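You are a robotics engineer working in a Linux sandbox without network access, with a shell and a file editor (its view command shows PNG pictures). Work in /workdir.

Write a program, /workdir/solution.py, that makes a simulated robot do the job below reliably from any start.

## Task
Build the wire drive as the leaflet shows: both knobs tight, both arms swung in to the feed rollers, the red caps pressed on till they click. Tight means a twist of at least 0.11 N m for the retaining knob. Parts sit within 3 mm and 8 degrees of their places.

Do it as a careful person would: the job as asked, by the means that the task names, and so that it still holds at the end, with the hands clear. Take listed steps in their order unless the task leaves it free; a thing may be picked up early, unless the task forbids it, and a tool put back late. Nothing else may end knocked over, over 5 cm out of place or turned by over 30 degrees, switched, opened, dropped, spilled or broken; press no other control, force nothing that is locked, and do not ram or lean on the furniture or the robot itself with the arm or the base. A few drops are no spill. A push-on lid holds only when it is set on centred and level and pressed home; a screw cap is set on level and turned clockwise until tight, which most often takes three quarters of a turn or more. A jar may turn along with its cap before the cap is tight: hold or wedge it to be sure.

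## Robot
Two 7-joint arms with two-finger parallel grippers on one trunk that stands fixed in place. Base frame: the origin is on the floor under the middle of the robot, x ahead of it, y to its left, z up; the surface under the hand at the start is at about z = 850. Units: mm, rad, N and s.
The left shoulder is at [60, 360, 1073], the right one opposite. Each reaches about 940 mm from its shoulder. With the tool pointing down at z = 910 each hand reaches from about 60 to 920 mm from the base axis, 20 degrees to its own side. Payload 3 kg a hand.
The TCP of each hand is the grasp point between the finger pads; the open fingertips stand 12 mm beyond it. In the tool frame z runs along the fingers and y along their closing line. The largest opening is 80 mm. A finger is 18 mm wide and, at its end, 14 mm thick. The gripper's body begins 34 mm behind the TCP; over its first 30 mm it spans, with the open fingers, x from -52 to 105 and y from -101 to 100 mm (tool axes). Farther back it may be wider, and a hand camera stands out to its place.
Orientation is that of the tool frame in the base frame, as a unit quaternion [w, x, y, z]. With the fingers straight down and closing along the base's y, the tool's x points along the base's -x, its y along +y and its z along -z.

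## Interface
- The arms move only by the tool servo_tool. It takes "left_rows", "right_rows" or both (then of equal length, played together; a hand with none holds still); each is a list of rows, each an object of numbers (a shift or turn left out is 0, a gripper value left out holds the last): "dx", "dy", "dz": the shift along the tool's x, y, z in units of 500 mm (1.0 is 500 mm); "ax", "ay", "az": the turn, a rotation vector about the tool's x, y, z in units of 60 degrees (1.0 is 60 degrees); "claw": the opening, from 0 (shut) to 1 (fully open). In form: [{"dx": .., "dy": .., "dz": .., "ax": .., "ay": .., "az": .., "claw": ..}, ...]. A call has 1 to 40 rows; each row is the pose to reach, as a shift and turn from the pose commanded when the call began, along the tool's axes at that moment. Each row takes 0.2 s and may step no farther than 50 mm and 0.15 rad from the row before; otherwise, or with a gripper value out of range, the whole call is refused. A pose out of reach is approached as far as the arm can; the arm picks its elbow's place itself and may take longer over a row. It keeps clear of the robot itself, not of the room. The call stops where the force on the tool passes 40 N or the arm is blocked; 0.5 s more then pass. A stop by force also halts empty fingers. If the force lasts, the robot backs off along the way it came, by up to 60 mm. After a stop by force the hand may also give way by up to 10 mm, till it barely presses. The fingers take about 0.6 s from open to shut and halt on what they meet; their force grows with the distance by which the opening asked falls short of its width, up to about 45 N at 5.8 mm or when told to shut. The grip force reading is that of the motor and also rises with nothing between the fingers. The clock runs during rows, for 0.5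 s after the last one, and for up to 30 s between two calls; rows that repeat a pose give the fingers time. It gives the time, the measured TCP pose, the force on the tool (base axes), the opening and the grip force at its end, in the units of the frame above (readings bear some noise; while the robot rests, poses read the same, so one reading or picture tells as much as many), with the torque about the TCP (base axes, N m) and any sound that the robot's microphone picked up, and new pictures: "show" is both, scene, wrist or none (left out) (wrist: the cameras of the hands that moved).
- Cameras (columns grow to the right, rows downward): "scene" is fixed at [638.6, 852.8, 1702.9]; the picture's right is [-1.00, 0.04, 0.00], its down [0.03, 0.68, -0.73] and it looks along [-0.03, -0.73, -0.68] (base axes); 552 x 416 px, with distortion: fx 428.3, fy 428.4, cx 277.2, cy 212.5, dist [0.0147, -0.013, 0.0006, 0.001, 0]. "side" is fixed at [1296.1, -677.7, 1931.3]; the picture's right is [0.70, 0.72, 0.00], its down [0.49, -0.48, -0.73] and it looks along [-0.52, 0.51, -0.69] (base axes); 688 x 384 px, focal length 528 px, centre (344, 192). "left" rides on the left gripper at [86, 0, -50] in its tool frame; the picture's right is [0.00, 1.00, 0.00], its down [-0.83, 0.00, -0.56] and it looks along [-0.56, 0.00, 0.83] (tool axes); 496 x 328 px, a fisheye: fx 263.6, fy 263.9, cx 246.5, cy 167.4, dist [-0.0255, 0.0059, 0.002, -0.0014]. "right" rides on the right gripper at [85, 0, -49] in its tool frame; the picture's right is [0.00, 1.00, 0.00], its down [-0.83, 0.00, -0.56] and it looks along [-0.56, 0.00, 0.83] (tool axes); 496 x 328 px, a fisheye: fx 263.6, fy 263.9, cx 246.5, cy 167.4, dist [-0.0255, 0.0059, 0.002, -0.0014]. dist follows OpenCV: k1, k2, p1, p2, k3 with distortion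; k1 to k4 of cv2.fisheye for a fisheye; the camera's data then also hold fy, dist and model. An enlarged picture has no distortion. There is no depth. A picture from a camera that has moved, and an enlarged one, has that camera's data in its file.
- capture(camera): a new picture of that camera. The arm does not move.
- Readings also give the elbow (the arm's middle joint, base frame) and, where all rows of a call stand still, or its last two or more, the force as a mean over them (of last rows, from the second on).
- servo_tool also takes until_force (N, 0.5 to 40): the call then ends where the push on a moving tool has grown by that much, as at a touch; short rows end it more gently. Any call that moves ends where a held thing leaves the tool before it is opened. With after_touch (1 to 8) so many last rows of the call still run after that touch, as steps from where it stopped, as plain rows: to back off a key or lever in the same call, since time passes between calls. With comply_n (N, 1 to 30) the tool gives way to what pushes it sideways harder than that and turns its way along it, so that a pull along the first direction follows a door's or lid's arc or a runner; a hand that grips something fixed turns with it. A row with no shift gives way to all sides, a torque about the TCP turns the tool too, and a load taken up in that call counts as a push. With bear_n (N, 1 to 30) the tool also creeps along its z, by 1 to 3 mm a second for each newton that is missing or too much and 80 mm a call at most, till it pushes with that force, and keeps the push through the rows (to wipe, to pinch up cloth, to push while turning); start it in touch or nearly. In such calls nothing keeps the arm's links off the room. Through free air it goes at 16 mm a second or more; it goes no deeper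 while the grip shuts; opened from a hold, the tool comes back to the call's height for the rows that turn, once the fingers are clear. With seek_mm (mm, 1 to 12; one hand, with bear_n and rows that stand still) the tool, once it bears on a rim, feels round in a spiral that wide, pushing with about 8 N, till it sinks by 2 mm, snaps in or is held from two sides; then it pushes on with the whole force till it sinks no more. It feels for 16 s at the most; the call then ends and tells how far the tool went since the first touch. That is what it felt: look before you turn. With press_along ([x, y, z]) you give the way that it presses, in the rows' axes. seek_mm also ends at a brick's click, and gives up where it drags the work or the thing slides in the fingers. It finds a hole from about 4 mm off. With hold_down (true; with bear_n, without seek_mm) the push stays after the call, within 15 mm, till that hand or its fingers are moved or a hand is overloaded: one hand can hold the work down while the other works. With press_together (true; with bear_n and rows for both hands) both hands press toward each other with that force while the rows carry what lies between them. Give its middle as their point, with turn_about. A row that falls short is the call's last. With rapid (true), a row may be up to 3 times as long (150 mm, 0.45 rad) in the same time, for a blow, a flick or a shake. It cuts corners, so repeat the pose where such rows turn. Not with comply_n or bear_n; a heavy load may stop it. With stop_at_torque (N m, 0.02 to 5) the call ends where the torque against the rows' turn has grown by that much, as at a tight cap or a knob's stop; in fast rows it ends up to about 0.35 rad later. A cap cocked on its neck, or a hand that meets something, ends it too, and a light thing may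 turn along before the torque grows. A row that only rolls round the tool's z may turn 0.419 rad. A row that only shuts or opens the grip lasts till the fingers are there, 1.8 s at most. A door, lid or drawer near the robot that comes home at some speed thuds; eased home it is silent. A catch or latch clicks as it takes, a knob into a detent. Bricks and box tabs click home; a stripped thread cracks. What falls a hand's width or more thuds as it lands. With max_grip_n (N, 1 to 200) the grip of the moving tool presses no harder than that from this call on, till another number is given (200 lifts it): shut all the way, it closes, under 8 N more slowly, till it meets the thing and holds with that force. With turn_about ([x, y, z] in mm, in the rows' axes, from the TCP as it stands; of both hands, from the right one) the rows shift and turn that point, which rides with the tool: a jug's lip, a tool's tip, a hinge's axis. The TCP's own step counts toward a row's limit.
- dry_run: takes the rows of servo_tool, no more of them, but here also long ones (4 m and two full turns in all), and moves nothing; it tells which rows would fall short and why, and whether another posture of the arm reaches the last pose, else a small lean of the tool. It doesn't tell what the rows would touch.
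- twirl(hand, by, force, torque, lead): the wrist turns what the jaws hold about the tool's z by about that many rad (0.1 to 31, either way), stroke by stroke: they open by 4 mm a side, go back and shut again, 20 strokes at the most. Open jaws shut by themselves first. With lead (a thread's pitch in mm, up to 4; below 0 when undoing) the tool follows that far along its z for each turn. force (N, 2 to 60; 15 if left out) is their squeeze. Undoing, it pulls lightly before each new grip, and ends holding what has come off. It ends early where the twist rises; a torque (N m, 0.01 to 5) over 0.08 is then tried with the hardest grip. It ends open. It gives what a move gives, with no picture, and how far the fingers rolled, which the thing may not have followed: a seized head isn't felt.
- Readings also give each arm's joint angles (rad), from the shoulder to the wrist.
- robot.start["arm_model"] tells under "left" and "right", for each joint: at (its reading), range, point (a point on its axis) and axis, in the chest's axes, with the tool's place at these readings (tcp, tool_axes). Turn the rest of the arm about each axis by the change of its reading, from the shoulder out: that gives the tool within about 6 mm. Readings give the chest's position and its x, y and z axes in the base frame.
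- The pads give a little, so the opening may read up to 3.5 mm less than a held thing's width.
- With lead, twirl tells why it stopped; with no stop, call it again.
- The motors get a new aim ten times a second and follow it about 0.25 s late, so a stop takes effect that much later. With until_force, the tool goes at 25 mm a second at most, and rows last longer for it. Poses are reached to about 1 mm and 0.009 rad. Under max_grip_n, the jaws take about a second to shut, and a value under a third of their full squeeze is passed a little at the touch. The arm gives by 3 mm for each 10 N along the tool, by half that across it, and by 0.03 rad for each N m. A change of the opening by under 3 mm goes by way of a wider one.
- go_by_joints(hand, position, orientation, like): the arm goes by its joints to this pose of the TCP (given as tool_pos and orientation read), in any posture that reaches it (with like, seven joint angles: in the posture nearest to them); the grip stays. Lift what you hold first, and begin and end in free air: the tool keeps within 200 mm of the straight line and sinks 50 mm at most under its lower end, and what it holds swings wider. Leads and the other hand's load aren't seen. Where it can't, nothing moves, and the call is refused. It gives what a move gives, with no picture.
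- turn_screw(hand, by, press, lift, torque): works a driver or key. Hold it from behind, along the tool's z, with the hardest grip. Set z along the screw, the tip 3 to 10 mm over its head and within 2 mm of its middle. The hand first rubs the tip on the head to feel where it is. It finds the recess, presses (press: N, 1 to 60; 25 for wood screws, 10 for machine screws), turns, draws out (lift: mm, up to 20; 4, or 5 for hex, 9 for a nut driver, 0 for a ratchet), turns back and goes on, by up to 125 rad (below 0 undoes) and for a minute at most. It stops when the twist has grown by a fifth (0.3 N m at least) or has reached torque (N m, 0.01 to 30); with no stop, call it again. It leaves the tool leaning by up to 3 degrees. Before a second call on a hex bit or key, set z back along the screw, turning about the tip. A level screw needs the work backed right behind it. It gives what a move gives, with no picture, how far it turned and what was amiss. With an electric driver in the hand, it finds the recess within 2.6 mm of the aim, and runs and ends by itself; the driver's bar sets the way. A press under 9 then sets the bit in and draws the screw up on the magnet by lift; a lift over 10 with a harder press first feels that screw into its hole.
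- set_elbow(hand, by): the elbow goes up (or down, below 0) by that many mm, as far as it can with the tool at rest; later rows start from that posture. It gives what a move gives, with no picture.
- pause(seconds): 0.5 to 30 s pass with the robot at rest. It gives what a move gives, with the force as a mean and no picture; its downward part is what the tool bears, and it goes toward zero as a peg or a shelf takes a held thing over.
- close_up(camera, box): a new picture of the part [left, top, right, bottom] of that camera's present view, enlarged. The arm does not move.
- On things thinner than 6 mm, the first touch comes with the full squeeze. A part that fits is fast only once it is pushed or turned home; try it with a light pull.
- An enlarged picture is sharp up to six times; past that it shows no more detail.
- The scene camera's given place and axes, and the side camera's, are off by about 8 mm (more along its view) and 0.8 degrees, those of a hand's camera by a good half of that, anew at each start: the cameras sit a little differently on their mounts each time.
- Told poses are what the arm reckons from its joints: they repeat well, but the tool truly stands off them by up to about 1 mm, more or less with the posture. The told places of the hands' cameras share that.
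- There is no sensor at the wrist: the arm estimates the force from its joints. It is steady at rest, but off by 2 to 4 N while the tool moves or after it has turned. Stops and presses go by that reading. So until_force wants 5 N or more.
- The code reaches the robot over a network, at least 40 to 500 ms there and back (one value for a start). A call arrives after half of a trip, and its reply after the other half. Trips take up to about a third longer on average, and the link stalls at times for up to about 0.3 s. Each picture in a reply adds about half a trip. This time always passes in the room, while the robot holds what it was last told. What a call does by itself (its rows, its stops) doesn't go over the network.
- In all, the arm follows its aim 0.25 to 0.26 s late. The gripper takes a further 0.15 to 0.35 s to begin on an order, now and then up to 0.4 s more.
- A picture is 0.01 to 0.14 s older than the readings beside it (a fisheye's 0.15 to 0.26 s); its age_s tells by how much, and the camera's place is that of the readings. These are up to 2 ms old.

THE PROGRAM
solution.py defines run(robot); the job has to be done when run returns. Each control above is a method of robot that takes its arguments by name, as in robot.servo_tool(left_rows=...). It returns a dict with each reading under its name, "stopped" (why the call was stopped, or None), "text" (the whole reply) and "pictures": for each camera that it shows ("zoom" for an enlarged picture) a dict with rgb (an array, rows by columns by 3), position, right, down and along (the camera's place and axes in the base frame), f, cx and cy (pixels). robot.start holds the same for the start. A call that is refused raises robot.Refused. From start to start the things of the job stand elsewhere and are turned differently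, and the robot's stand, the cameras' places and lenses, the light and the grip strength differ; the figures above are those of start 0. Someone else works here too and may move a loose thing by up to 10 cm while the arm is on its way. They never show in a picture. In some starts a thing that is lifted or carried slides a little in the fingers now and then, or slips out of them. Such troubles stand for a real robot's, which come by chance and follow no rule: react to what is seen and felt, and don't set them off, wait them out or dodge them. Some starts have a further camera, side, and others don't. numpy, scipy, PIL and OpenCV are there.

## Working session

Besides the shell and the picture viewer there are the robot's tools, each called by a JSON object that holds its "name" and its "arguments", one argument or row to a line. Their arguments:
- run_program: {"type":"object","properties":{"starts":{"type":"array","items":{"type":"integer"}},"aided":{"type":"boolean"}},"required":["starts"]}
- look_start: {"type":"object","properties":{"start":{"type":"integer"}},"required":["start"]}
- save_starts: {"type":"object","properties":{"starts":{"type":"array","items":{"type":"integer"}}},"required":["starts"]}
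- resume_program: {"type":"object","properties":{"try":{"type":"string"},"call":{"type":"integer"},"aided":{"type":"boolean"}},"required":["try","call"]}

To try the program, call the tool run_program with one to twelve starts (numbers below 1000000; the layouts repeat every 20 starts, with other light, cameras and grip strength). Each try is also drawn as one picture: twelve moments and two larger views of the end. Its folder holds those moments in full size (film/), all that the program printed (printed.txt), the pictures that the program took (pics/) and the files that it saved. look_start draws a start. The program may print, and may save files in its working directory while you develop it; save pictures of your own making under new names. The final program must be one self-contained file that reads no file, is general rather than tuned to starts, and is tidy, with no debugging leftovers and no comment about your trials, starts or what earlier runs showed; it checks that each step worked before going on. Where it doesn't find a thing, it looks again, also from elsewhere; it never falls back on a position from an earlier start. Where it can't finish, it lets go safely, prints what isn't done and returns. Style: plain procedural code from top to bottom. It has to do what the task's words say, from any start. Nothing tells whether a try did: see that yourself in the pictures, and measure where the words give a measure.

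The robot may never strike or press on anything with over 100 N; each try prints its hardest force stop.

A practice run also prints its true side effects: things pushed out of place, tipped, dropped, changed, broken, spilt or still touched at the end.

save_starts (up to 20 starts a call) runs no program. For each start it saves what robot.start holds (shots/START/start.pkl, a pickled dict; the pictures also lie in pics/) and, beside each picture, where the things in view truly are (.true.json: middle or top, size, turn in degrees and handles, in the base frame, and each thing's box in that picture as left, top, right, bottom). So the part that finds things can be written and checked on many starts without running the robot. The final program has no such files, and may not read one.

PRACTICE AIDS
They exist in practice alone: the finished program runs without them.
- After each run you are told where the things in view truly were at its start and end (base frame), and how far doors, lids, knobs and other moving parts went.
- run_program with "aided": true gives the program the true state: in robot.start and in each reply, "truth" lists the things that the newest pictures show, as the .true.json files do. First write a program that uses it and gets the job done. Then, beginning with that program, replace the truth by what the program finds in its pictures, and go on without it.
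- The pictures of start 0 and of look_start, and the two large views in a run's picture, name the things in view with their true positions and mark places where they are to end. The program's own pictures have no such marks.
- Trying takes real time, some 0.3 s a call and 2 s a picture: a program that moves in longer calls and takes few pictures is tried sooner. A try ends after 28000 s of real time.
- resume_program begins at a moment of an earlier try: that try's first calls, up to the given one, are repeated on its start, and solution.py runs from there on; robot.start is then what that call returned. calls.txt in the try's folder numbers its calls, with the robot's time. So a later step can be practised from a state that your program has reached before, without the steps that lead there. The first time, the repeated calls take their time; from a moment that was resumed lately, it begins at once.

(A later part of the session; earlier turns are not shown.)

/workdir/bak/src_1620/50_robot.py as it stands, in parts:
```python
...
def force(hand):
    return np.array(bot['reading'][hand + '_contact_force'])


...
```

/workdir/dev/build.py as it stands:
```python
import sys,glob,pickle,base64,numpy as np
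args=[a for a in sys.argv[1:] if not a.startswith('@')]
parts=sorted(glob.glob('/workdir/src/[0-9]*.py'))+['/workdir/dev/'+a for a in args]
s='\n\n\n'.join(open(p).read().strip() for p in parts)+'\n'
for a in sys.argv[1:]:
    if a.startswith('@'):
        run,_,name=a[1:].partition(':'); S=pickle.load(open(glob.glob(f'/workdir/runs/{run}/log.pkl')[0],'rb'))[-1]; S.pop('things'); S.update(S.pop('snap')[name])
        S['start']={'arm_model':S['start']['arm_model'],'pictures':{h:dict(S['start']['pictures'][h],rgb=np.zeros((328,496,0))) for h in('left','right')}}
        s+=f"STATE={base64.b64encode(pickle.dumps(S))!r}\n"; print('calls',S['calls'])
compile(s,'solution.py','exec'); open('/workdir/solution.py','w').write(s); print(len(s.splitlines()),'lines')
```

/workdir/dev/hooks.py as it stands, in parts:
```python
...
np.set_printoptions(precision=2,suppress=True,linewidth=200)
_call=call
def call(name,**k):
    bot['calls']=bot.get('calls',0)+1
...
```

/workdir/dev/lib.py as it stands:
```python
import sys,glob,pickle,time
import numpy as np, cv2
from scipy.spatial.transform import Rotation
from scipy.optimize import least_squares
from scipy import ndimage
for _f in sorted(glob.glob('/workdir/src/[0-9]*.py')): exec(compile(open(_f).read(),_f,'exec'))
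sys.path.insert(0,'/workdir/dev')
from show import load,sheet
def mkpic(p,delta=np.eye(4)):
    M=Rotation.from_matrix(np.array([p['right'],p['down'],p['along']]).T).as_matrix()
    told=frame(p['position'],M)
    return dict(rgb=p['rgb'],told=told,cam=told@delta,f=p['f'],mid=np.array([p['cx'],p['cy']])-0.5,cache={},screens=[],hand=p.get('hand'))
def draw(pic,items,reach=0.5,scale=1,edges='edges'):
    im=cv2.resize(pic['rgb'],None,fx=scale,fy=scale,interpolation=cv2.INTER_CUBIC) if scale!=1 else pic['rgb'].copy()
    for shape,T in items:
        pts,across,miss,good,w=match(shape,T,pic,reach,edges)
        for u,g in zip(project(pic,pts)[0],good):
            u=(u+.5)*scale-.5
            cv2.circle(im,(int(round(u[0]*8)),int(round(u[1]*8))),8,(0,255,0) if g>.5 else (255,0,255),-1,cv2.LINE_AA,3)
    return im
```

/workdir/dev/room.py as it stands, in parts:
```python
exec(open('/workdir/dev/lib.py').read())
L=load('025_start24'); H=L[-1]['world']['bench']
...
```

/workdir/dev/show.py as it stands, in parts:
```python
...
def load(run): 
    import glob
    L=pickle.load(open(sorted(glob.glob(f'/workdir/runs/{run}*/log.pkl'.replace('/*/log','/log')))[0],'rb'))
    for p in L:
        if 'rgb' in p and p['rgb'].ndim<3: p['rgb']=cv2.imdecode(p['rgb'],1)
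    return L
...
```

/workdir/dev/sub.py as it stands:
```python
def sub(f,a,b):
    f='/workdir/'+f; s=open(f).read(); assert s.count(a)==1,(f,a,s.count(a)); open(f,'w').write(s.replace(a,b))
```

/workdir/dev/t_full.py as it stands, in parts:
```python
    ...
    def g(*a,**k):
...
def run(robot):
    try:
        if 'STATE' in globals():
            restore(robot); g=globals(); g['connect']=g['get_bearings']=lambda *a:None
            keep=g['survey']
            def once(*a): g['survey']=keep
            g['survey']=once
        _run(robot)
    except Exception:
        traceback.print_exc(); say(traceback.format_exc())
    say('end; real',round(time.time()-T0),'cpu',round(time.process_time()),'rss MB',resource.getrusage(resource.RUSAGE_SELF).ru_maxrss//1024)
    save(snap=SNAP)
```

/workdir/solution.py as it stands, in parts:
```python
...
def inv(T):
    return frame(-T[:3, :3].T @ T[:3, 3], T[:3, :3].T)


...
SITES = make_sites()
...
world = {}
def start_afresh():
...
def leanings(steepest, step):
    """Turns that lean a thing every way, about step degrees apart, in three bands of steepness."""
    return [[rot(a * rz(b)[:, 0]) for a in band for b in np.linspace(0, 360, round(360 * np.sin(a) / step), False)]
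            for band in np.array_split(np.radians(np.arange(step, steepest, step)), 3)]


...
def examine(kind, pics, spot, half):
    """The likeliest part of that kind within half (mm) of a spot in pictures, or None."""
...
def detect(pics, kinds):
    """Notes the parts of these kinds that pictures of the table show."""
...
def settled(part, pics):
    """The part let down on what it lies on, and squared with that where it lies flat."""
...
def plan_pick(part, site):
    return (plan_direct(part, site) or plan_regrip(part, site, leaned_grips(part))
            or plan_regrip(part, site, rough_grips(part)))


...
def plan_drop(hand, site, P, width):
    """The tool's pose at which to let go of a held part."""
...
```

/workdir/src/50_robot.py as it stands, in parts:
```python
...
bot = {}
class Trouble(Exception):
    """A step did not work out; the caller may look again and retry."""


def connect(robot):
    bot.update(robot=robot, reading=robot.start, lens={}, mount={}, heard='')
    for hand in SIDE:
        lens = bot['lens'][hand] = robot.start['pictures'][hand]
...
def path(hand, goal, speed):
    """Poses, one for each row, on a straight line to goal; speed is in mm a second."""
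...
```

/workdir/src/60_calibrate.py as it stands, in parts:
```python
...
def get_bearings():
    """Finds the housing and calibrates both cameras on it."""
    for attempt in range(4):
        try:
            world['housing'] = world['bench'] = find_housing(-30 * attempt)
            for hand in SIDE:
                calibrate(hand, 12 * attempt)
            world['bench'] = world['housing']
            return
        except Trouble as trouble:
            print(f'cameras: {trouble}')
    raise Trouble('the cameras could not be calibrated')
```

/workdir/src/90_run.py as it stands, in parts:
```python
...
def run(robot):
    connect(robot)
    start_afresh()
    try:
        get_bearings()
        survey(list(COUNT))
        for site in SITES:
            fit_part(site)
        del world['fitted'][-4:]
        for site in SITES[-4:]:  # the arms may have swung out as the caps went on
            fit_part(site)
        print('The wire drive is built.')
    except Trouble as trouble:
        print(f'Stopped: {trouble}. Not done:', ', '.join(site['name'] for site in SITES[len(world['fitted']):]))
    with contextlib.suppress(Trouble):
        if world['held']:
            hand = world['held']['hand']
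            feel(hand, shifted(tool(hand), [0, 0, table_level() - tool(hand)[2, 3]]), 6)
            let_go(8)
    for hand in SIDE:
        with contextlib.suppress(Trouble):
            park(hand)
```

```bash
cd /workdir && grep -h "twirl" runs/02[089]_*/trace.txt | sed -e 's/.*twirl [0-9]* -> \[[^]]*\] //' -e 's/[0-9.]\+/N/g' | cut -c1-170 | sort | uniq -c | sort -rn | head; grep -A32 "== second knob" runs/029_start124/trace.txt | cut -c1-190
```

```text
     96 the twist at the wrist rose to the torqu ['fingers rolled: N']
     96 None ['fingers rolled: N']
      1 the force on the tool passed its limit a ['fingers rolled: N']
[ 415   800s] == second knob
[ 422   810s]    inspect: [ 441.4 -187.7  856.2] tilt 44 yaw -6 share 0.47 moved 0.5  #115..116
[ 422   810s]    plan_pick: right lean 15 yaw 180 width 29.860252834195578 open 43.86025283419558 inhand tilt 53 cpu 6s
[ 432   836s]    take_hold: gap 28.7 share 0.56 P [ 6.5 -6.5  9.9] axis [-0.58  0.56 -0.59]  #117
[ 434   838s]    measure_held: share 0.59 P [ 4.9  -6.88 10.25] axis [-0.56  0.58 -0.59]  #118
[ 434   838s]    plan_drop: at [  11. -261.  -17.] lean 48 part tilt 91 
[ 439   850s]    measure_held: share 0.68 P [ 4.69 -6.84 10.4 ] axis [-0.56  0.58 -0.59]  #119
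[ 440   853s]       play 6 -> [ 573.7 -193.7  883.7] aim z 883.7 F [-0.4  2.  -1.2] part [ 560.92 -194.94  880.22] | None
[ 442   857s]    put_down:   #119
[ 448   866s]    inspect: [ 560.4 -194.6  880. ] tilt 90 yaw 99 share 0.63 moved 0.7  #120..121
[ 448   866s]    plan_pick: right lean 48 yaw 9 width 28 open 42 inhand tilt 42 
[ 457   882s]    take_hold: gap 26.9 share 0.74 P [ 7.7  0.  14.5] axis [-0.67 -0.01 -0.74]  #122
[ 459   884s]    measure_held: share 0.75 P [ 8.79 -0.04 14.06] axis [-0.67 -0.01 -0.74]  #123
[ 459   884s]    plan_drop: at [   7. -260.  -16.] lean 33 part tilt 9 
[ 463   894s]    measure_held: share 0.73 P [ 8.75 -0.09 14.08] axis [-0.67 -0.01 -0.74]  #124
[ 464   897s]       play 6 -> [ 570.1 -193.2  884.5] aim z 884.0 F [ 0.1  0.6 -1.2] part [ 570.4  -193.26  867.93] | None
[ 466   900s]    put_down:   #124
[ 472   910s]    inspect: [ 571.  -193.   866.1] tilt 0 yaw -14 share 0.54 moved 2.2  #125..126
[ 472   910s]    plan_pick: right lean 0 yaw -24 width 28 open 42 inhand tilt 0 
[ 480   923s]    take_hold: gap 26.6 share 0.73 P [-0.   0.  22.8] axis [-0.  0. -1.]  #127
[ 482   925s]    measure_held: share 0.63 P [-0.08 -0.23 23.34] axis [-0.  0. -1.]  #128
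[ 486   931s]    measure_held: share 0.58 P [-0.02 -0.22 23.3 ] axis [-0.  0. -1.]  #129
[ 488   933s]    measure_held: share 0.59 P [ 0.08 -0.22 23.22] axis [-0.  0. -1.]  #130
[ 490   933s]    measure_site: share 0.74 seat [543.75  31.13] [542.83  30.89] [543.33  30.76]  #131..132
[ 494   939s]       play 6 -> [543.7  31.1 953. ] aim z 946.8 F [-0.3  0.8  2. ] part [543.68  30.94 929.78] | force as was asked; the commanded pose now lies on the row's
[ 495   980s]       twirl 10 -> [543.1  31.3 951.6] None ['fingers rolled: 10.001']
[ 496   980s]    on_pin: share 0.63 at [543.64  30.49] height 5.66 yaw 3.3  #133
[ 500  1048s]       twirl 14 -> [543.3  31.5 948.6] None ['fingers rolled: 13.998']
[ 501  1048s]    on_pin: share 0.65 at [543.75  31.73] height 2.89 yaw 3.9  #134
[ 505  1116s]       twirl 14 -> [542.6  30.9 945.7] the twist at the wrist rose to the torqu ['fingers rolled: 13.23']
[ 506  1116s]    on_pin: share 0.66 at [543.65  31.52] height 0.13 yaw -0.8  #135
[ 510  1133s]       twirl 8 -> [544.1  31.8 945.6] the twist at the wrist rose to the torqu ['fingers rolled: 0.035']
[ 511  1133s]    on_pin: share 0.66 at [543.97  31.45] height 0.10 yaw 3.2  #136
```

```bash
cd /workdir && grep -h -i -E "twist|slid|slip" runs/0{08,09,10,11,12}_*/printed.txt | sed -e 's/[0-9.-]\+/N/g' | cut -c1-260 | sort | uniq -c | sort -rn | head -12
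```

```text
      3 {'stopped': 'the twist at the wrist rose to the torque asked for', 'time_s': N, 'fingers rolled': N, 'strokes': N}
      2     the twist at the wrist rose to | [N N N] [N N N] [N, N, N] N N ['fingers rolled: N', 'strokes: N', 'stopped: the twist at the wrist rose to the torque asked for']
      1     the twist at the wrist rose to | [N  N N] [N N N] [N, N, N] N N ['fingers rolled: N', 'strokes: N', 'stopped: the twist at the wrist rose to the torque asked for']
```

```bash
cd /workdir && cat > /tmp/tidy2.py <<'E'
exec(open('dev/sub.py').read())
sub('src/50_robot.py','''    """A step did not work out; the caller may look again and retry."""

''','''    """A step did not work out; the caller may look again and retry."""


FAULTS = Trouble, ValueError, cv2.error  # the last two come of fitting a picture that shows nothing of use

''')
sub('src/60_calibrate.py',"        except Trouble as trouble:\n            print(f'cameras","        except FAULTS as trouble:\n            print(f'cameras")
sub('src/90_run.py',"        except Trouble as trouble:\n            print(f'{site","        except FAULTS as trouble:\n            print(f'{site")
sub('src/90_run.py',"    except Trouble as trouble:\n        print(f'Stopped","    except FAULTS as trouble:\n        print(f'Stopped")
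sub('dev/hooks.py',"_call=call\n","def force(hand): return np.array(bot['reading'][hand+'_contact_force'])\n_call=call\n")
sub('dev/t_full.py',"g['connect']=g['get_bearings']=lambda","g['connect']=g['get_bearings']=g['start_afresh']=lambda")
sub('dev/lib.py',"sys.path.insert(0,'/workdir/dev')","start_afresh()\nsys.path.insert(0,'/workdir/dev')")
E
python3 /tmp/tidy2.py; export OMP_NUM_THREADS=1 OPENBLAS_NUM_THREADS=1; python3 dev/build.py && cat > /tmp/reg.py <<'E'
import sys,numpy as np,importlib.util,copy
sys.path.insert(0,'/workdir/dev'); from show import load
def mod(f):
    s=importlib.util.spec_from_file_location('m',f); m=importlib.util.module_from_spec(s); s.loader.exec_module(m); return m
A,B=mod('/workdir/bak/solution_clean_1620.py'),mod('/workdir/solution.py')
def same(a,b):
    if isinstance(a,dict): return a.keys()==b.keys() and all(same(a[k],b[k]) for k in a)
    if isinstance(a,(list,tuple)): return len(a)==len(b) and all(same(x,y) for x,y in zip(a,b))
    if isinstance(a,(np.ndarray,float)): return np.allclose(a,b,atol=1e-4)
    return a==b
print('shapes',same(A.SHAPES,B.SHAPES),same(A.SITES,B.SITES),same(A.HOUSING,B.HOUSING),same(A.BODY,B.BODY),same(A.leanings(58,7),B.leanings(58,7)))
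L=load('029_start124/'); E=L[-1]
class R: start=E['start']
out=[]
for M in A,B:
    S=copy.deepcopy(E['snap']['inlet guide']); M.bot.update(robot=R,reading=S['reading']); M.world.update(S['world']); M.world['loose']=[]
    M.detect([p for p in L if p['tag']=='survey' and p['radius']==130],list(M.COUNT)); r=[copy.deepcopy(M.world['loose'])]
    for site in M.SITES[::2]:
        part=[p for p in M.world['loose'] if p['kind']==site['kind']][0]; plan=M.plan_pick(part,site); r.append(plan); r.append(M.plan_drop(plan[0],site,M.inv(plan[1]),plan[2]))
    r.append(M.settled(M.examine('knob',L[115:117],L[115]['point'],20),L[115:117])); out.append(r)
print([same(a,b) for a,b in zip(*out)],len(out[0][0]))
E
time python3 /tmp/reg.py
```

```text
2046 lines
shapes True True True True True
[True, True, True, True, True, True, True, True, True, True, True, True, True, True, True, True] 13
real	1m44.991s
user	1m44.785s
sys	0m0.462s
```

```bash
cd /workdir && cp -r src bak/src_1650 && python3 dev/build.py hooks.py t_full.py
```

```text
2171 lines
```

{"name": "run_program", "arguments": {
  "starts": [141,145,146,148,149,150,152,154,155]
}}

```text
start 141: the program ran to its end; ended at 1391 s after 658 calls; force stops 0; side effects: none; picture: runs/030_start141/film.png
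truly, at the start (base frame, mm): middle wire guide middle [581.0, -258.0, 865.0], turned 102.0 degrees; inlet wire guide middle [534.0, 307.0, 881.0], turned 103.0 degrees; drive pinion middle [472.0, 319.0, 869.0], turned -1.0 degrees; gear wheel middle [433.0, 19.0, 855.0], turned -29.0 degrees; feed roller middle [451.0, -159.0, 856.0], turned 49.0 degrees; pressure arm middle [638.0, 303.0, 878.0], turned 125.0 degrees; gear wheel middle [451.0, 228.0, 868.0], turned 19.0 degrees; feed roller middle [599.0, -496.0, 872.0], turned 149.0 degrees; pressure arm middle [665.0, -411.0, 878.0], turned -44.0 degrees; retaining knob middle [546.0, -430.0, 875.0], turned -90.0 degrees; pivot cap middle [611.0, 73.0, 858.0], turned -45.0 degrees; retaining knob middle [574.0, -366.0, 875.0], turned 145.0 degrees; pivot cap middle [444.0, -423.0, 860.0], turned -89.0 degrees; wire drive housing middle [575.0, -90.0, 890.0], turned -90.0 degrees; gear board middle [589.0, 236.0, 858.0], turned -74.0 degrees; roller board middle [586.0, -400.0, 858.0], turned -91.0 degrees
truly, at the end (base frame, mm): middle wire guide middle [562.0, -83.0, 915.0], turned -90.0 degrees; inlet wire guide middle [562.0, -4.0, 915.0], turned -91.0 degrees; drive pinion middle [526.0, -83.0, 910.0], turned -153.0 degrees; gear wheel middle [543.0, -47.0, 905.0], turned 38.0 degrees; feed roller middle [543.0, -47.0, 916.0], turned -15.0 degrees; pressure arm middle [590.0, -27.0, 912.0], turned -118.0 degrees; gear wheel middle [543.0, -119.0, 905.0], turned 93.0 degrees; feed roller middle [543.0, -119.0, 916.0], turned 150.0 degrees; pressure arm middle [590.0, -139.0, 912.0], turned 118.0 degrees; retaining knob middle [543.0, -119.0, 931.0], turned -25.0 degrees; pivot cap middle [604.0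, -1.0, 931.0], turned -7.0 degrees; retaining knob middle [543.0, -47.0, 931.0], turned -173.0 degrees; pivot cap middle [604.0, -165.0, 931.0], turned -142.0 degrees; emergency stop knob middle [340.0, 534.0, 932.0], slid to 0.0 (shut 0.0, open 7.0); axis far button middle [285.0, 612.0, 910.0], slid to -0.0 (shut 0.0, open 4.0); axis home button middle [285.0, 662.0, 910.0], slid to -0.0 (shut 0.0, open 4.0)
truly, parts that move: emergency stop knob slides from 0 (shut) to 7 (open) mm: 0 at the start, 0 to 0 on the way, 0 at the end; axis far button slides from 0 (shut) to 4 (open) mm: -0 at the start, -0 to -0 on the way, -0 at the end; axis home button slides from 0 (shut) to 4 (open) mm: -0 at the start, -0 to -0 on the way, -0 at the end; axis carriage slides from 0 (shut) to 1300 (open) mm: 0 at the start, 0 to 0 on the way, 0 at the end
The wire drive is built.

start 145: the program ran to its end; ended at 1063 s after 542 calls; force stops 0; side effects: none; picture: runs/030_start145/film.png
truly, at the start (base frame, mm): middle wire guide middle [565.0, -53.0, 865.0], turned 110.0 degrees; inlet wire guide middle [684.0, 281.0, 881.0], turned 144.0 degrees; drive pinion middle [628.0, 193.0, 860.0], turned -117.0 degrees; gear wheel middle [539.0, 279.0, 867.0], turned -78.0 degrees; feed roller middle [643.0, -153.0, 856.0], turned -163.0 degrees; pressure arm middle [770.0, 335.0, 878.0], turned 119.0 degrees; gear wheel middle [564.0, 438.0, 855.0], turned -89.0 degrees; feed roller middle [634.0, -313.0, 872.0], turned -37.0 degrees; pressure arm middle [727.0, -339.0, 878.0], turned -10.0 degrees; retaining knob middle [504.0, -364.0, 859.0], turned 153.0 degrees; pivot cap middle [685.0, 196.0, 858.0], turned -167.0 degrees; retaining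 knob middle [736.0, -443.0, 859.0], turned 104.0 degrees; pivot cap middle [755.0, -145.0, 858.0], turned 57.0 degrees; gear board middle [675.0, 315.0, 858.0], turned -90.0 degrees; wire drive housing middle [675.0, 10.0, 890.0], turned -90.0 degrees; roller board middle [688.0, -299.0, 858.0], turned -91.0 degrees
truly, at the end (base frame, mm): middle wire guide middle [662.0, 17.0, 915.0], turned 90.0 degrees; inlet wire guide middle [662.0, 96.0, 915.0], turned -90.0 degrees; drive pinion middle [626.0, 17.0, 910.0], turned -77.0 degrees; gear wheel middle [643.0, 53.0, 905.0], turned -170.0 degrees; feed roller middle [643.0, -153.0, 856.0], turned -163.0 degrees; pressure arm middle [770.0, 335.0, 878.0], turned 119.0 degrees; gear wheel middle [587.0, 522.0, 855.0], turned -86.0 degrees; feed roller middle [634.0, -313.0, 872.0], turned -37.0 degrees; pressure arm middle [727.0, -339.0, 878.0], turned -10.0 degrees; retaining knob middle [504.0, -364.0, 859.0], turned 153.0 degrees; pivot cap middle [685.0, 196.0, 858.0], turned -167.0 degrees; retaining knob middle [736.0, -443.0, 859.0], turned 104.0 degrees; pivot cap middle [755.0, -145.0, 858.0], turned 57.0 degrees; emergency stop knob middle [440.0, 633.0, 932.0], slid to 0.0 (shut 0.0, open 7.0); axis far button middle [385.0, 712.0, 910.0], slid to -0.0 (shut 0.0, open 4.0); axis home button middle [385.0, 762.0, 910.0], slid to -0.0 (shut 0.0, open 4.0)
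truly, parts that move: emergency stop knob slides from 0 (shut) to 7 (open) mm: 0 at the start, 0 to 0 on the way, 0 at the end; axis far button slides from 0 (shut) to 4 (open) mm: -0 at the start, -0 to -0 on the way, -0 at the end; axis home button slides from 0 (shut) to 4 (open) mm: -0 at the start, -0 to -0 on the way, -0 at the end; axis carriage slides from 0 (shut) to 1300 (open) mm: 0 at the start, 0 to 0 on the way, 0 at the end
second gear: the gear is no longer where it was
second gear: there is no way to grip the gear
second gear: there is no way to grip the gear
second gear: there is no way to grip the gear
second gear: there is no way to grip the gear
second gear: there is no way to grip the gear
second gear: there is no way to grip the gear
second gear: there is no way to grip the gear
second gear: there is no way to grip the gear
second gear: there is no way to grip the gear
second gear: there is no way to grip the gear
second gear: there is no way to grip the gear
second gear: there is no way to grip the gear
second gear: there is no way to grip the gear
second gear: there is no way to grip the gear
second gear: there is no way to grip the gear
second gear: there is no way to grip the gear
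second gear: there is no way to grip the gear
second gear: there is no way to grip the gear
second gear: there is no way to grip the gear
Stopped: the second gear could not be fitted. Not done: second gear, first roller, second roller, first knob, second knob, first arm, second arm, first cap, second cap

start 146: the program ran to its end; ended at 1492 s after 694 calls; force stops 0; side effects: none; picture: runs/030_start146/film.png
truly, at the start (base frame, mm): middle wire guide middle [503.0, -240.0, 863.0], turned -103.0 degrees; inlet wire guide middle [536.0, 145.0, 865.0], turned -145.0 degrees; drive pinion middle [543.0, 1.0, 860.0], turned -97.0 degrees; gear wheel middle [562.0, 226.0, 869.0], turned 83.0 degrees; feed roller middle [643.0, -409.0, 865.0], turned 105.0 degrees; pressure arm middle [633.0, 398.0, 878.0], turned -116.0 degrees; gear wheel middle [768.0, 327.0, 871.0], turned -48.0 degrees; feed roller middle [549.0, -147.0, 856.0], turned -57.0 degrees; pressure arm middle [661.0, -240.0, 878.0], turned 142.0 degrees; retaining knob middle [613.0, -161.0, 859.0], turned 31.0 degrees; pivot cap middle [768.0, 232.0, 858.0], turned 117.0 degrees; retaining knob middle [712.0, -439.0, 859.0], turned 28.0 degrees; pivot cap middle [725.0, -314.0, 874.0], turned 159.0 degrees; wire drive housing middle [675.0, 10.0, 890.0], turned -90.0 degrees; gear board middle [676.0, 339.0, 858.0], turned -86.0 degrees; roller board middle [675.0, -295.0, 858.0], turned -90.0 degrees
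truly, at the end (base frame, mm): middle wire guide middle [662.0, 17.0, 915.0], turned 90.0 degrees; inlet wire guide middle [662.0, 96.0, 915.0], turned -90.0 degrees; drive pinion middle [626.0, 17.0, 910.0], turned -91.0 degrees; gear wheel middle [644.0, 53.0, 905.0], turned 67.0 degrees; feed roller middle [643.0, -19.0, 916.0], turned 119.0 degrees; pressure arm middle [691.0, 72.0, 912.0], turned -117.0 degrees; gear wheel middle [643.0, -19.0, 905.0], turned -84.0 degrees; feed roller middle [643.0, 53.0, 916.0], turned -32.0 degrees; pressure arm middle [690.0, -39.0, 912.0], turned 117.0 degrees; retaining knob middle [643.0, 53.0, 931.0], turned 101.0 degrees; pivot cap middle [705.0, 99.0, 931.0], turned 143.0 degrees; retaining knob middle [643.0, -19.0, 931.0], turned -17.0 degrees; pivot cap middle [704.0, -65.0, 931.0], turned -175.0 degrees; emergency stop knob middle [440.0, 634.0, 932.0], slid to 0.0 (shut 0.0, open 7.0); axis far button middle [385.0, 712.0, 910.0], slid to -0.0 (shut 0.0, open 4.0); axis home button middle [385.0, 762.0, 910.0], slid to -0.0 (shut 0.0, open 4.0)
truly, parts that move: emergency stop knob slides from 0 (shut) to 7 (open) mm: 0 at the start, 0 to 0 on the way, 0 at the end; axis carriage slides from 0 (shut) to 1300 (open) mm: 0 at the start, 0 to 0 on the way, 0 at the end; axis far button slides from 0 (shut) to 4 (open) mm: -0 at the start, -0 to -0 on the way, -0 at the end; axis home button slides from 0 (shut) to 4 (open) mm: -0 at the start, -0 to -0 on the way, -0 at the end
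The wire drive is built.

start 148: the program ran to its end; ended at 1442 s after 688 calls; force stops 0; side effects: none; picture: runs/030_start148/film.png
truly, at the start (base frame, mm): middle wire guide middle [713.0, -112.0, 865.0], turned -21.0 degrees; inlet wire guide middle [588.0, 385.0, 881.0], turned -176.0 degrees; drive pinion middle [578.0, 230.0, 860.0], turned -59.0 degrees; gear wheel middle [650.0, 250.0, 868.0], turned -38.0 degrees; feed roller middle [643.0, -352.0, 867.0], turned 7.0 degrees; pressure arm middle [669.0, 371.0, 878.0], turned 61.0 degrees; gear wheel middle [720.0, 277.0, 871.0], turned 11.0 degrees; feed roller middle [577.0, -146.0, 872.0], turned 16.0 degrees; pressure arm middle [758.0, -210.0, 878.0], turned 167.0 degrees; retaining knob middle [535.0, -362.0, 864.0], turned 160.0 degrees; pivot cap middle [688.0, 483.0, 858.0], turned 115.0 degrees; retaining knob middle [722.0, -362.0, 859.0], turned 81.0 degrees; pivot cap middle [549.0, -295.0, 874.0], turned -21.0 degrees; wire drive housing middle [675.0, 60.0, 890.0], turned -90.0 degrees; gear board middle [703.0, 356.0, 858.0], turned -89.0 degrees; roller board middle [675.0, -245.0, 858.0], turned -90.0 degrees
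truly, at the end (base frame, mm): middle wire guide middle [661.0, 67.0, 915.0], turned 90.0 degrees; inlet wire guide middle [662.0, 146.0, 915.0], turned -90.0 degrees; drive pinion middle [625.0, 67.0, 910.0], turned -18.0 degrees; gear wheel middle [643.0, 103.0, 905.0], turned -36.0 degrees; feed roller middle [642.0, 31.0, 916.0], turned 20.0 degrees; pressure arm middle [689.0, 123.0, 912.0], turned -118.0 degrees; gear wheel middle [643.0, 31.0, 905.0], turned -26.0 degrees; feed roller middle [642.0, 103.0, 916.0], turned 36.0 degrees; pressure arm middle [691.0, 11.0, 912.0], turned 115.0 degrees; retaining knob middle [642.0, 31.0, 931.0], turned 178.0 degrees; pivot cap middle [704.0, 149.0, 931.0], turned 138.0 degrees; retaining knob middle [642.0, 103.0, 931.0], turned 163.0 degrees; pivot cap middle [703.0, -15.0, 931.0], turned -1.0 degrees; emergency stop knob middle [440.0, 683.0, 932.0], slid to 0.0 (shut 0.0, open 7.0); axis far button middle [385.0, 762.0, 910.0], slid to -0.0 (shut 0.0, open 4.0); axis home button middle [385.0, 812.0, 910.0], slid to -0.0 (shut 0.0, open 4.0)
truly, parts that move: emergency stop knob slides from 0 (shut) to 7 (open) mm: 0 at the start, 0 to 0 on the way, 0 at the end; axis far button slides from 0 (shut) to 4 (open) mm: -0 at the start, -0 to -0 on the way, -0 at the end; axis home button slides from 0 (shut) to 4 (open) mm: -0 at the start, -0 to -0 on the way, -0 at the end; axis carriage slides from 0 (shut) to 1300 (open) mm: 0 at the start, 0 to 0 on the way, 0 at the end
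middle guide: stopped in row 1 (right hand): the held thing left the tool; the commanded pose is now the measured one
first gear: stopped in row 6 (left hand): the held thing left the tool; the commanded pose is now the measured one
second arm: stopped in row 7 (right hand): the held thing left the tool; the commanded pose is now the measured one
The wire drive is built.

start 149: the program ran to its end; ended at 1486 s after 789 calls; force stops 0; side effects: none; picture: runs/030_start149/film.png
truly, at the start (base frame, mm): middle wire guide middle [638.0, -483.0, 863.0], turned -178.0 degrees; inlet wire guide middle [554.0, 284.0, 881.0], turned -153.0 degrees; drive pinion middle [721.0, 350.0, 876.0], turned -135.0 degrees; gear wheel middle [530.0, 344.0, 864.0], turned 94.0 degrees; feed roller middle [673.0, -361.0, 872.0], turned 41.0 degrees; pressure arm middle [618.0, 140.0, 862.0], turned 9.0 degrees; gear wheel middle [623.0, 338.0, 871.0], turned 59.0 degrees; feed roller middle [551.0, -107.0, 856.0], turned -63.0 degrees; pressure arm middle [726.0, -275.0, 878.0], turned 74.0 degrees; retaining knob middle [610.0, -207.0, 859.0], turned 111.0 degrees; pivot cap middle [759.0, 248.0, 874.0], turned 165.0 degrees; retaining knob middle [535.0, -461.0, 859.0], turned -169.0 degrees; pivot cap middle [498.0, -400.0, 858.0], turned 63.0 degrees; roller board middle [675.0, -345.0, 858.0], turned -90.0 degrees; gear board middle [675.0, 265.0, 858.0], turned -90.0 degrees; wire drive housing middle [675.0, -40.0, 890.0], turned -90.0 degrees
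truly, at the end (base frame, mm): middle wire guide middle [662.0, -33.0, 915.0], turned -90.0 degrees; inlet wire guide middle [662.0, 46.0, 915.0], turned -90.0 degrees; drive pinion middle [626.0, -33.0, 910.0], turned -129.0 degrees; gear wheel middle [643.0, -69.0, 905.0], turned 29.0 degrees; feed roller middle [643.0, -69.0, 916.0], turned 17.0 degrees; pressure arm middle [690.0, 23.0, 912.0], turned -118.0 degrees; gear wheel middle [643.0, 3.0, 905.0], turned 25.0 degrees; feed roller middle [643.0, 3.0, 916.0], turned -138.0 degrees; pressure arm middle [690.0, -89.0, 912.0], turned 118.0 degrees; retaining knob middle [643.0, 3.0, 931.0], turned -173.0 degrees; pivot cap middle [704.0, 49.0, 931.0], turned 173.0 degrees; retaining knob middle [643.0, -69.0, 931.0], turned -129.0 degrees; pivot cap middle [704.0, -115.0, 931.0], turned -1.0 degrees; emergency stop knob middle [440.0, 584.0, 932.0], slid to 0.0 (shut 0.0, open 7.0); axis far button middle [385.0, 662.0, 910.0], slid to -0.0 (shut 0.0, open 4.0)
truly, parts that move: emergency stop knob slides from 0 (shut) to 7 (open) mm: 0 at the start, 0 to 0 on the way, 0 at the end; axis far button slides from 0 (shut) to 4 (open) mm: -0 at the start, -0 to -0 on the way, -0 at the end; axis carriage slides from 0 (shut) to 1300 (open) mm: 0 at the start, 0 to 0 on the way, 0 at the end
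first gear: stopped in row 9 (left hand): the held thing left the tool; the commanded pose is now the measured one
second knob: the knob is no longer where it was
The wire drive is built.

start 150: the program ran to its end; ended at 1510 s after 678 calls; force stops 0; side effects: none; picture: runs/030_start150/film.png
truly, at the start (base frame, mm): middle wire guide middle [631.0, -374.0, 881.0], turned 106.0 degrees; inlet wire guide middle [660.0, 268.0, 881.0], turned -13.0 degrees; drive pinion middle [597.0, 148.0, 870.0], turned -161.0 degrees; gear wheel middle [536.0, 337.0, 871.0], turned -34.0 degrees; feed roller middle [553.0, -93.0, 856.0], turned -71.0 degrees; pressure arm middle [707.0, 322.0, 878.0], turned -79.0 degrees; gear wheel middle [633.0, 387.0, 863.0], turned 24.0 degrees; feed roller middle [655.0, -467.0, 864.0], turned 111.0 degrees; pressure arm middle [750.0, -351.0, 878.0], turned -18.0 degrees; retaining knob middle [701.0, -269.0, 875.0], turned -110.0 degrees; pivot cap middle [665.0, 190.0, 874.0], turned -27.0 degrees; retaining knob middle [584.0, -409.0, 875.0], turned -95.0 degrees; pivot cap middle [760.0, -223.0, 858.0], turned -174.0 degrees; roller board middle [684.0, -352.0, 858.0], turned -95.0 degrees; gear board middle [631.0, 267.0, 858.0], turned -79.0 degrees; wire drive housing middle [675.0, -40.0, 890.0], turned -90.0 degrees
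truly, at the end (base frame, mm): middle wire guide middle [662.0, -33.0, 915.0], turned 90.0 degrees; inlet wire guide middle [662.0, 46.0, 915.0], turned -90.0 degrees; drive pinion middle [625.0, -33.0, 910.0], turned 82.0 degrees; gear wheel middle [643.0, 3.0, 905.0], turned -69.0 degrees; feed roller middle [642.0, 3.0, 916.0], turned -147.0 degrees; pressure arm middle [690.0, 22.0, 912.0], turned -117.0 degrees; gear wheel middle [643.0, -69.0, 905.0], turned -144.0 degrees; feed roller middle [642.0, -69.0, 916.0], turned 136.0 degrees; pressure arm middle [690.0, -89.0, 912.0], turned 118.0 degrees; retaining knob middle [642.0, -69.0, 931.0], turned -96.0 degrees; pivot cap middle [704.0, 49.0, 931.0], turned -21.0 degrees; retaining knob middle [642.0, 3.0, 931.0], turned -57.0 degrees; pivot cap middle [703.0, -115.0, 931.0], turned 83.0 degrees; emergency stop knob middle [440.0, 584.0, 932.0], slid to 0.0 (shut 0.0, open 7.0); axis far button middle [385.0, 662.0, 910.0], slid to -0.0 (shut 0.0, open 4.0); axis home button middle [385.0, 712.0, 910.0], slid to -0.0 (shut 0.0, open 4.0)
truly, parts that move: emergency stop knob slides from 0 (shut) to 7 (open) mm: 0 at the start, 0 to 0 on the way, 0 at the end; axis far button slides from 0 (shut) to 4 (open) mm: -0 at the start, -0 to -0 on the way, -0 at the end; axis home button slides from 0 (shut) to 4 (open) mm: -0 at the start, -0 to -0 on the way, -0 at the end; axis carriage slides from 0 (shut) to 1300 (open) mm: 0 at the start, 0 to 0 on the way, 0 at the end
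inlet guide: stopped in row 1 (left hand): the held thing left the tool; the commanded pose is now the measured one
The wire drive is built.

start 152: the program ran to its end; ended at 1584 s after 828 calls; force stops 0; side effects: none; picture: runs/030_start152/film.png
truly, at the start (base frame, mm): middle wire guide middle [640.0, -326.0, 858.0], turned 22.0 degrees; inlet wire guide middle [644.0, 308.0, 868.0], turned 101.0 degrees; drive pinion middle [712.0, 291.0, 860.0], turned -86.0 degrees; gear wheel middle [705.0, 537.0, 855.0], turned 100.0 degrees; feed roller middle [560.0, -89.0, 868.0], turned 138.0 degrees; pressure arm middle [673.0, 415.0, 878.0], turned 75.0 degrees; gear wheel middle [580.0, 523.0, 866.0], turned 104.0 degrees; feed roller middle [547.0, 53.0, 856.0], turned -138.0 degrees; pressure arm middle [760.0, -177.0, 878.0], turned 80.0 degrees; retaining knob middle [704.0, -50.0, 859.0], turned 144.0 degrees; pivot cap middle [769.0, 317.0, 874.0], turned -54.0 degrees; retaining knob middle [601.0, -175.0, 875.0], turned 25.0 degrees; pivot cap middle [739.0, -249.0, 874.0], turned 59.0 degrees; gear board middle [675.0, 415.0, 858.0], turned -90.0 degrees; roller board middle [675.0, -195.0, 858.0], turned -90.0 degrees; wire drive housing middle [675.0, 110.0, 890.0], turned -90.0 degrees
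truly, at the end (base frame, mm): middle wire guide middle [661.0, 117.0, 915.0], turned 91.0 degrees; inlet wire guide middle [661.0, 195.0, 915.0], turned -90.0 degrees; drive pinion middle [625.0, 117.0, 910.0], turned -42.0 degrees; gear wheel middle [642.0, 80.0, 905.0], turned 110.0 degrees; feed roller middle [642.0, 80.0, 916.0], turned 155.0 degrees; pressure arm middle [689.0, 172.0, 912.0], turned -118.0 degrees; gear wheel middle [642.0, 152.0, 905.0], turned -63.0 degrees; feed roller middle [642.0, 152.0, 916.0], turned 148.0 degrees; pressure arm middle [689.0, 61.0, 912.0], turned 117.0 degrees; retaining knob middle [642.0, 153.0, 931.0], turned -7.0 degrees; pivot cap middle [703.0, 199.0, 931.0], turned -43.0 degrees; retaining knob middle [642.0, 81.0, 931.0], turned 51.0 degrees; pivot cap middle [703.0, 35.0, 931.0], turned 78.0 degrees; emergency stop knob middle [440.0, 734.0, 932.0], slid to 0.0 (shut 0.0, open 7.0); axis far button middle [385.0, 812.0, 910.0], slid to -0.0 (shut 0.0, open 4.0); axis home button middle [385.0, 862.0, 910.0], slid to -0.0 (shut 0.0, open 4.0)
truly, parts that move: emergency stop knob slides from 0 (shut) to 7 (open) mm: 0 at the start, 0 to 0 on the way, 0 at the end; axis far button slides from 0 (shut) to 4 (open) mm: -0 at the start, -0 to -0 on the way, -0 at the end; axis home button slides from 0 (shut) to 4 (open) mm: -0 at the start, -0 to -0 on the way, -0 at the end; axis carriage slides from 0 (shut) to 1300 (open) mm: 0 at the start, 0 to 0 on the way, 0 at the end
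first knob: the knob is no longer where it was
The wire drive is built.

start 154: the program ran to its end; ended at 1280 s after 597 calls; force stops 0; side effects: none; picture: runs/030_start154/film.png
truly, at the start (base frame, mm): middle wire guide middle [534.0, -275.0, 865.0], turned 127.0 degrees; inlet wire guide middle [724.0, 84.0, 865.0], turned -172.0 degrees; drive pinion middle [576.0, 239.0, 876.0], turned 88.0 degrees; gear wheel middle [663.0, 88.0, 855.0], turned -83.0 degrees; feed roller middle [694.0, -267.0, 856.0], turned -54.0 degrees; pressure arm middle [701.0, 344.0, 871.0], turned -84.0 degrees; gear wheel middle [595.0, 321.0, 867.0], turned 2.0 degrees; feed roller middle [699.0, -389.0, 872.0], turned 43.0 degrees; pressure arm middle [760.0, -355.0, 878.0], turned -90.0 degrees; retaining knob middle [611.0, -362.0, 875.0], turned -80.0 degrees; pivot cap middle [634.0, 157.0, 874.0], turned -28.0 degrees; retaining knob middle [640.0, -262.0, 859.0], turned 84.0 degrees; pivot cap middle [699.0, -451.0, 874.0], turned 70.0 degrees; gear board middle [675.0, 215.0, 858.0], turned -90.0 degrees; roller board middle [675.0, -395.0, 858.0], turned -90.0 degrees; wire drive housing middle [675.0, -90.0, 890.0], turned -90.0 degrees
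truly, at the end (base frame, mm): middle wire guide middle [661.0, -83.0, 915.0], turned -90.0 degrees; inlet wire guide middle [661.0, -4.0, 915.0], turned -90.0 degrees; drive pinion middle [625.0, -83.0, 910.0], turned 112.0 degrees; gear wheel middle [642.0, -47.0, 905.0], turned -80.0 degrees; feed roller middle [642.0, -47.0, 916.0], turned 123.0 degrees; pressure arm middle [690.0, -27.0, 912.0], turned -117.0 degrees; gear wheel middle [642.0, -119.0, 905.0], turned -153.0 degrees; feed roller middle [643.0, -119.0, 916.0], turned 27.0 degrees; pressure arm middle [690.0, -139.0, 912.0], turned 118.0 degrees; retaining knob middle [642.0, -119.0, 931.0], turned -46.0 degrees; pivot cap middle [704.0, -1.0, 931.0], turned -20.0 degrees; retaining knob middle [642.0, -47.0, 931.0], turned 149.0 degrees; pivot cap middle [703.0, -165.0, 931.0], turned 96.0 degrees; emergency stop knob middle [440.0, 533.0, 932.0], slid to 0.0 (shut 0.0, open 7.0); axis far button middle [385.0, 612.0, 910.0], slid to -0.0 (shut 0.0, open 4.0); axis home button middle [385.0, 662.0, 910.0], slid to -0.0 (shut 0.0, open 4.0)
truly, parts that move: emergency stop knob slides from 0 (shut) to 7 (open) mm: 0 at the start, 0 to 0 on the way, 0 at the end; axis far button slides from 0 (shut) to 4 (open) mm: -0 at the start, -0 to -0 on the way, -0 at the end; axis carriage slides from 0 (shut) to 1300 (open) mm: 0 at the start, 0 to 0 on the way, 0 at the end; axis home button slides from 0 (shut) to 4 (open) mm: -0 at the start, -0 to -0 on the way, -0 at the end
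The wire drive is built.

start 155: the program ran to its end; ended at 1424 s after 632 calls; force stops 0; side effects: none; picture: runs/030_start155/film.png
truly, at the start (base frame, mm): middle wire guide middle [491.0, -19.0, 865.0], turned -21.0 degrees; inlet wire guide middle [649.0, 225.0, 865.0], turned -117.0 degrees; drive pinion middle [562.0, 349.0, 876.0], turned 169.0 degrees; gear wheel middle [479.0, 407.0, 864.0], turned 143.0 degrees; feed roller middle [596.0, -358.0, 865.0], turned -129.0 degrees; pressure arm middle [649.0, 339.0, 878.0], turned -33.0 degrees; gear wheel middle [604.0, 475.0, 865.0], turned -80.0 degrees; feed roller middle [715.0, -211.0, 872.0], turned 101.0 degrees; pressure arm middle [707.0, -127.0, 864.0], turned -4.0 degrees; retaining knob middle [509.0, -167.0, 875.0], turned 90.0 degrees; pivot cap middle [694.0, 272.0, 874.0], turned -104.0 degrees; retaining knob middle [517.0, -406.0, 859.0], turned 43.0 degrees; pivot cap middle [668.0, -283.0, 874.0], turned 25.0 degrees; gear board middle [625.0, 365.0, 858.0], turned -90.0 degrees; wire drive housing middle [625.0, 60.0, 890.0], turned -90.0 degrees; roller board middle [625.0, -245.0, 858.0], turned -90.0 degrees
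truly, at the end (base frame, mm): middle wire guide middle [612.0, 67.0, 915.0], turned -90.0 degrees; inlet wire guide middle [611.0, 146.0, 915.0], turned -90.0 degrees; drive pinion middle [575.0, 67.0, 910.0], turned 179.0 degrees; gear wheel middle [592.0, 103.0, 905.0], turned 62.0 degrees; feed roller middle [592.0, 31.0, 916.0], turned -113.0 degrees; pressure arm middle [640.0, 123.0, 912.0], turned -118.0 degrees; gear wheel middle [593.0, 31.0, 905.0], turned 120.0 degrees; feed roller middle [593.0, 102.0, 916.0], turned 69.0 degrees; pressure arm middle [640.0, 11.0, 912.0], turned 118.0 degrees; retaining knob middle [593.0, 103.0, 931.0], turned 119.0 degrees; pivot cap middle [654.0, 149.0, 931.0], turned -107.0 degrees; retaining knob middle [593.0, 31.0, 931.0], turned -171.0 degrees; pivot cap middle [654.0, -15.0, 931.0], turned 53.0 degrees; emergency stop knob middle [390.0, 683.0, 932.0], slid to 0.0 (shut 0.0, open 7.0); steel test strip middle [580.0, -490.0, 853.0], turned -87.0 degrees; steel test strip middle [575.0, -650.0, 853.0], turned -95.0 degrees
truly, parts that move: emergency stop knob slides from 0 (shut) to 7 (open) mm: 0 at the start, 0 to 0 on the way, 0 at the end; axis carriage slides from 0 (shut) to 1300 (open) mm: 0 at the start, 0 to 0 on the way, 0 at the end
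The wire drive is built.
```

```bash
cd /workdir
grep -A22 "== second gear" runs/030_start145/trace.txt | cut -c1-210; echo; grep -A60 "== second arm" runs/030_start148/trace.txt | grep -v measure_held | cut -c1-170 | head -48; cat dev/room.py
```

```text
[ 267   494s] == second gear
[ 276   513s]    inspect: [563.9 437.7 850.3] tilt 0 yaw 1 share 0.69 moved 1.8  #73..74
[ 276   513s]    plan_pick: left lean 0 yaw -69 width 41 open 55 inhand tilt 0 
[ 280   520s]    take_hold TROUBLE: the gear is no longer where it was pics 75..75
[ 284   528s]    find_housing: [661.8  16.4 898.2] tilt 0 yaw -0  #76
[ 289   533s]    look_around: arm [107 319 -23] t1 m180; arm [  68 -356  -22] t1 m178; roller [ -19 -171  -42] t4 m129; roller [ -29 -329  -28] t0 m124; knob [  74 -460  -44] t179 m96; knob [-158 -380  -43] t17
[ 289   533s]    recover:   #76..77
[ 294   544s]    inspect: [586.6 522.  850.3] tilt 0 yaw 4 share 0.73 moved 1.1  #78..79
[ 294   544s]    plan_pick: None 
[ 302   562s]    inspect: None  #80..81
[ 302   562s]    make_room: False  #80..81
[ 302   562s]    take_hold TROUBLE: there is no way to grip the gear pics 82..81
[ 305   568s]    find_housing: [662.2  16.3 898.1] tilt 0 yaw -0  #82
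[ 310   573s]    look_around: arm [107 319 -23] t1 m180; arm [  68 -356  -22] t1 m178; roller [ -19 -171  -42] t4 m129; roller [ -29 -329  -28] t0 m124; knob [  74 -460  -44] t179 m96; knob [-158 -380  -43] t17
[ 310   573s]    recover:   #82..83
[ 315   584s]    inspect: [586.9 522.1 850.3] tilt 0 yaw 4 share 0.73 moved 2.1  #84..85
[ 315   584s]    plan_pick: None 
[ 315   584s]    make_room: False 
[ 315   584s]    take_hold TROUBLE: there is no way to grip the gear pics 86..85
[ 318   594s]    find_housing: [661.7  16.3 898. ] tilt 0 yaw -0  #86
[ 323   599s]    look_around: arm [107 319 -23] t1 m180; arm [  68 -356  -22] t1 m178; roller [ -19 -171  -42] t4 m129; roller [ -29 -329  -28] t0 m124; knob [  74 -460  -44] t179 m96; knob [-158 -380  -43] t17
[ 323   599s]    recover:   #86..87
[ 328   611s]    inspect: [586.9 522.2 850.3] tilt 0 yaw 4 share 0.72 moved 2.2  #88..89

[ 540  1171s] == second arm
[ 543  1180s]       UNWIND left [-1.48 -0.84  0.58  2.28  0.42  1.61 -1.06] [ 350.  560. 1220.] -> [ 350.  560. 1220.]
[ 550  1192s]    inspect: [ 786.6 -215.9  865.8] tilt 0 yaw 167 share 0.51 moved 1.6  #149..150
[ 550  1192s]    plan_pick: right lean 0 yaw 77 width 22 open 31 inhand tilt 0 
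[ 558  1210s]    take_hold: gap 21.4 share 0.64 P [ 0.   0.  24.5] axis [ 0.  0. -1.]  #151
[ 559  1212s]       play -> [ 786.1 -214.4  935.4] aim z 936.2 F [-0.1 -1.4 -0.8] part [ 786.23 -214.48  910.9 ] | the held thing left the tool; the commanded pose is now
[ 565  1225s]    find_housing: [662.   66.7 898.2] tilt 0 yaw 0  #152
[ 572  1234s]    look_around: cap [ 27 416 -40] t1 m69; cap [-112 -362  -26] t2 m47; arm [ 103 -278  -23] t0 m153 cpu 5s #153
[ 572  1234s]    recover:  cpu 5s #152..153
[ 576  1246s]    inspect: [ 795.7 -217.8  865.8] tilt 0 yaw 167 share 0.50 moved 1.0  #154..155
[ 576  1246s]    plan_pick: right lean 0 yaw -93 width 22 open 31 inhand tilt 0 
[ 584  1258s]    take_hold: gap 21.4 share 0.56 P [ 0.   0.  24.5] axis [ 0.  0. -1.]  #156
[ 594  1274s]    measure_site: share 0.69 seat [703.22 -14.57] [702.63 -15.12] [702.3  -15.13]  #160..161
[ 598  1282s]       play 7 -> [702.1 -15.1 924.1] aim z 918.9 F [ 0.4 -0.4  2.3] part [702.31 -15.03 900.09] | force as was asked; the commanded pose now lies on the row'
[ 602  1288s]    on_pin: share 0.53 at [702.78 -15.18] height -0.15 yaw 115.0  #162
[ 602  1288s] == first cap
[ 612  1308s]    inspect: [688.4 482.8 849.8] tilt 0 yaw -10 share 0.80 moved 1.8  #163..164
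[ 612  1308s]    plan_pick: left lean 0 yaw -70 width 20 open 34 inhand tilt 0 
[ 621  1321s]    take_hold: gap 19.1 share 0.89 P [-0.  0. 15.] axis [ 0. -0. -1.]  #165
[ 631  1332s]    measure_site: share 0.68 seat [703.36 148.87] [703.58 149.45] [703.53 148.61]  #169..170
[ 635  1339s]       play 7 -> [703.9 149.4 937.9] aim z 932.8 F [ 0.3 -0.5  1. ] part [704.67 148.12 922.98] | force as was asked; the commanded pose now lies on the row'
[ 636  1340s]       HEARD ['heard: snap']
[ 636  1340s]       play 10 -> [703.7 149.  936.7] aim z 929.4 F [ 1.5 -1.2  0.4] part [704.57 147.71 921.78] | force as was asked; the commanded pose now lies on the row
[ 639  1344s]    on_pin: share 0.76 at [703.81 148.13] height -0.48 yaw 9.6  #171
[ 639  1344s] == second cap
[ 642  1353s]       UNWIND right [-1.73 -0.42  1.77  2.12  0.42  1.19 -0.32] [ 565. -293.  986.] -> [ 565. -293.  986.]
[ 648  1365s]    inspect: [ 548.7 -294.9  865.8] tilt 0 yaw -10 share 0.59 moved 0.3  #172..173
[ 648  1365s]    plan_pick: right lean 0 yaw -40 width 20 open 34 inhand tilt 0 
[ 656  1378s]    take_hold: gap 18.7 share 0.82 P [ 0. -0. 15.] axis [-0.  0. -1.]  #174
[ 666  1388s]    measure_site: share 0.78 seat [703.39 -15.39] [703.47 -15.13] [703.93 -15.27]  #178..179
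[ 670  1395s]       play 7 -> [703.6 -15.2 938.1] aim z 932.8 F [-1.3  0.1  0.9] part [704.31 -15.25 923.13] | force as was asked; the commanded pose now lies on the row'
[ 671  1397s]       HEARD ['heard: snap']
[ 671  1397s]       play 10 -> [703.8 -15.2 936.8] aim z 929.6 F [0.8 0.  0.3] part [704.52 -15.32 921.83] | force as was asked; the commanded pose now lies on the row's
[ 674  1400s]    on_pin: share 0.85 at [703.55 -15.22] height -0.22 yaw 11.1  #180
[ 674  1400s] == first arm
[ 678  1410s]    on_pin: share 0.47 at [703.57 148.78] height -0.01 yaw -118.1  #181
[ 678  1410s] == second arm
[ 681  1420s]    on_pin: share 0.45 at [704.2  -14.53] height -1.85 yaw 114.8  #182
[ 681  1420s] == first cap
[ 684  1428s]    on_pin: share 0.84 at [703.64 148.73] height -0.36 yaw 10.0  #183
[ 684  1428s] == second cap
[ 687  1438s]    on_pin: share 0.82 at [703.29 -15.1 ] height -0.04 yaw 10.0  #184
[ 688  1442s] end; real 1808 cpu 144 rss MB 397
exec(open('/workdir/dev/lib.py').read())
L=load('025_start24'); H=L[-1]['world']['bench']
P=[p for p in L[:-1] if ',' in p['tag']]
def rect(p,z,half=230,s=1.3):
    c=apply(inv(H),p['point']); xs=np.arange(half,-half,-1/s); ys=np.arange(half,-half,-1/s)
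    X,Y=np.meshgrid(c[0]+xs,c[1]+ys,indexing='ij'); pts=apply(H,np.c_[X.ravel(),Y.ravel(),np.full(X.size,z)])
    u=project(p,pts)[0].reshape(*X.shape,2).astype(np.float32); im=cv2.remap(p['rgb'],u[...,0],u[...,1],cv2.INTER_CUBIC)
    im=(255*(im/255.)**0.6).astype(np.uint8)
    for g in range(-900,900,50):
        r=int((c[0]+half-g)*s); k=int((c[1]+half-g)*s)
        if 0<r<im.shape[0]: im[r,::4]=(0,255,255); cv2.putText(im,str(g),(2,r),0,0.4,(255,0,0),1)
        if 0<k<im.shape[1]: im[::4,k]=(0,255,255); cv2.putText(im,str(g),(k,im.shape[0]-4),0,0.4,(255,0,0),1)
    return im
if __name__=='__main__':
    idx=eval(sys.argv[1]); z=float(sys.argv[2])
    for i in idx: print(i,P[i]['tag'],apply(inv(H),P[i]['cam'][:3,3]).round())
    sheet([rect(P[i],z) for i in idx],2,labels=[f"{i} {P[i]['tag']}" for i in idx])
```

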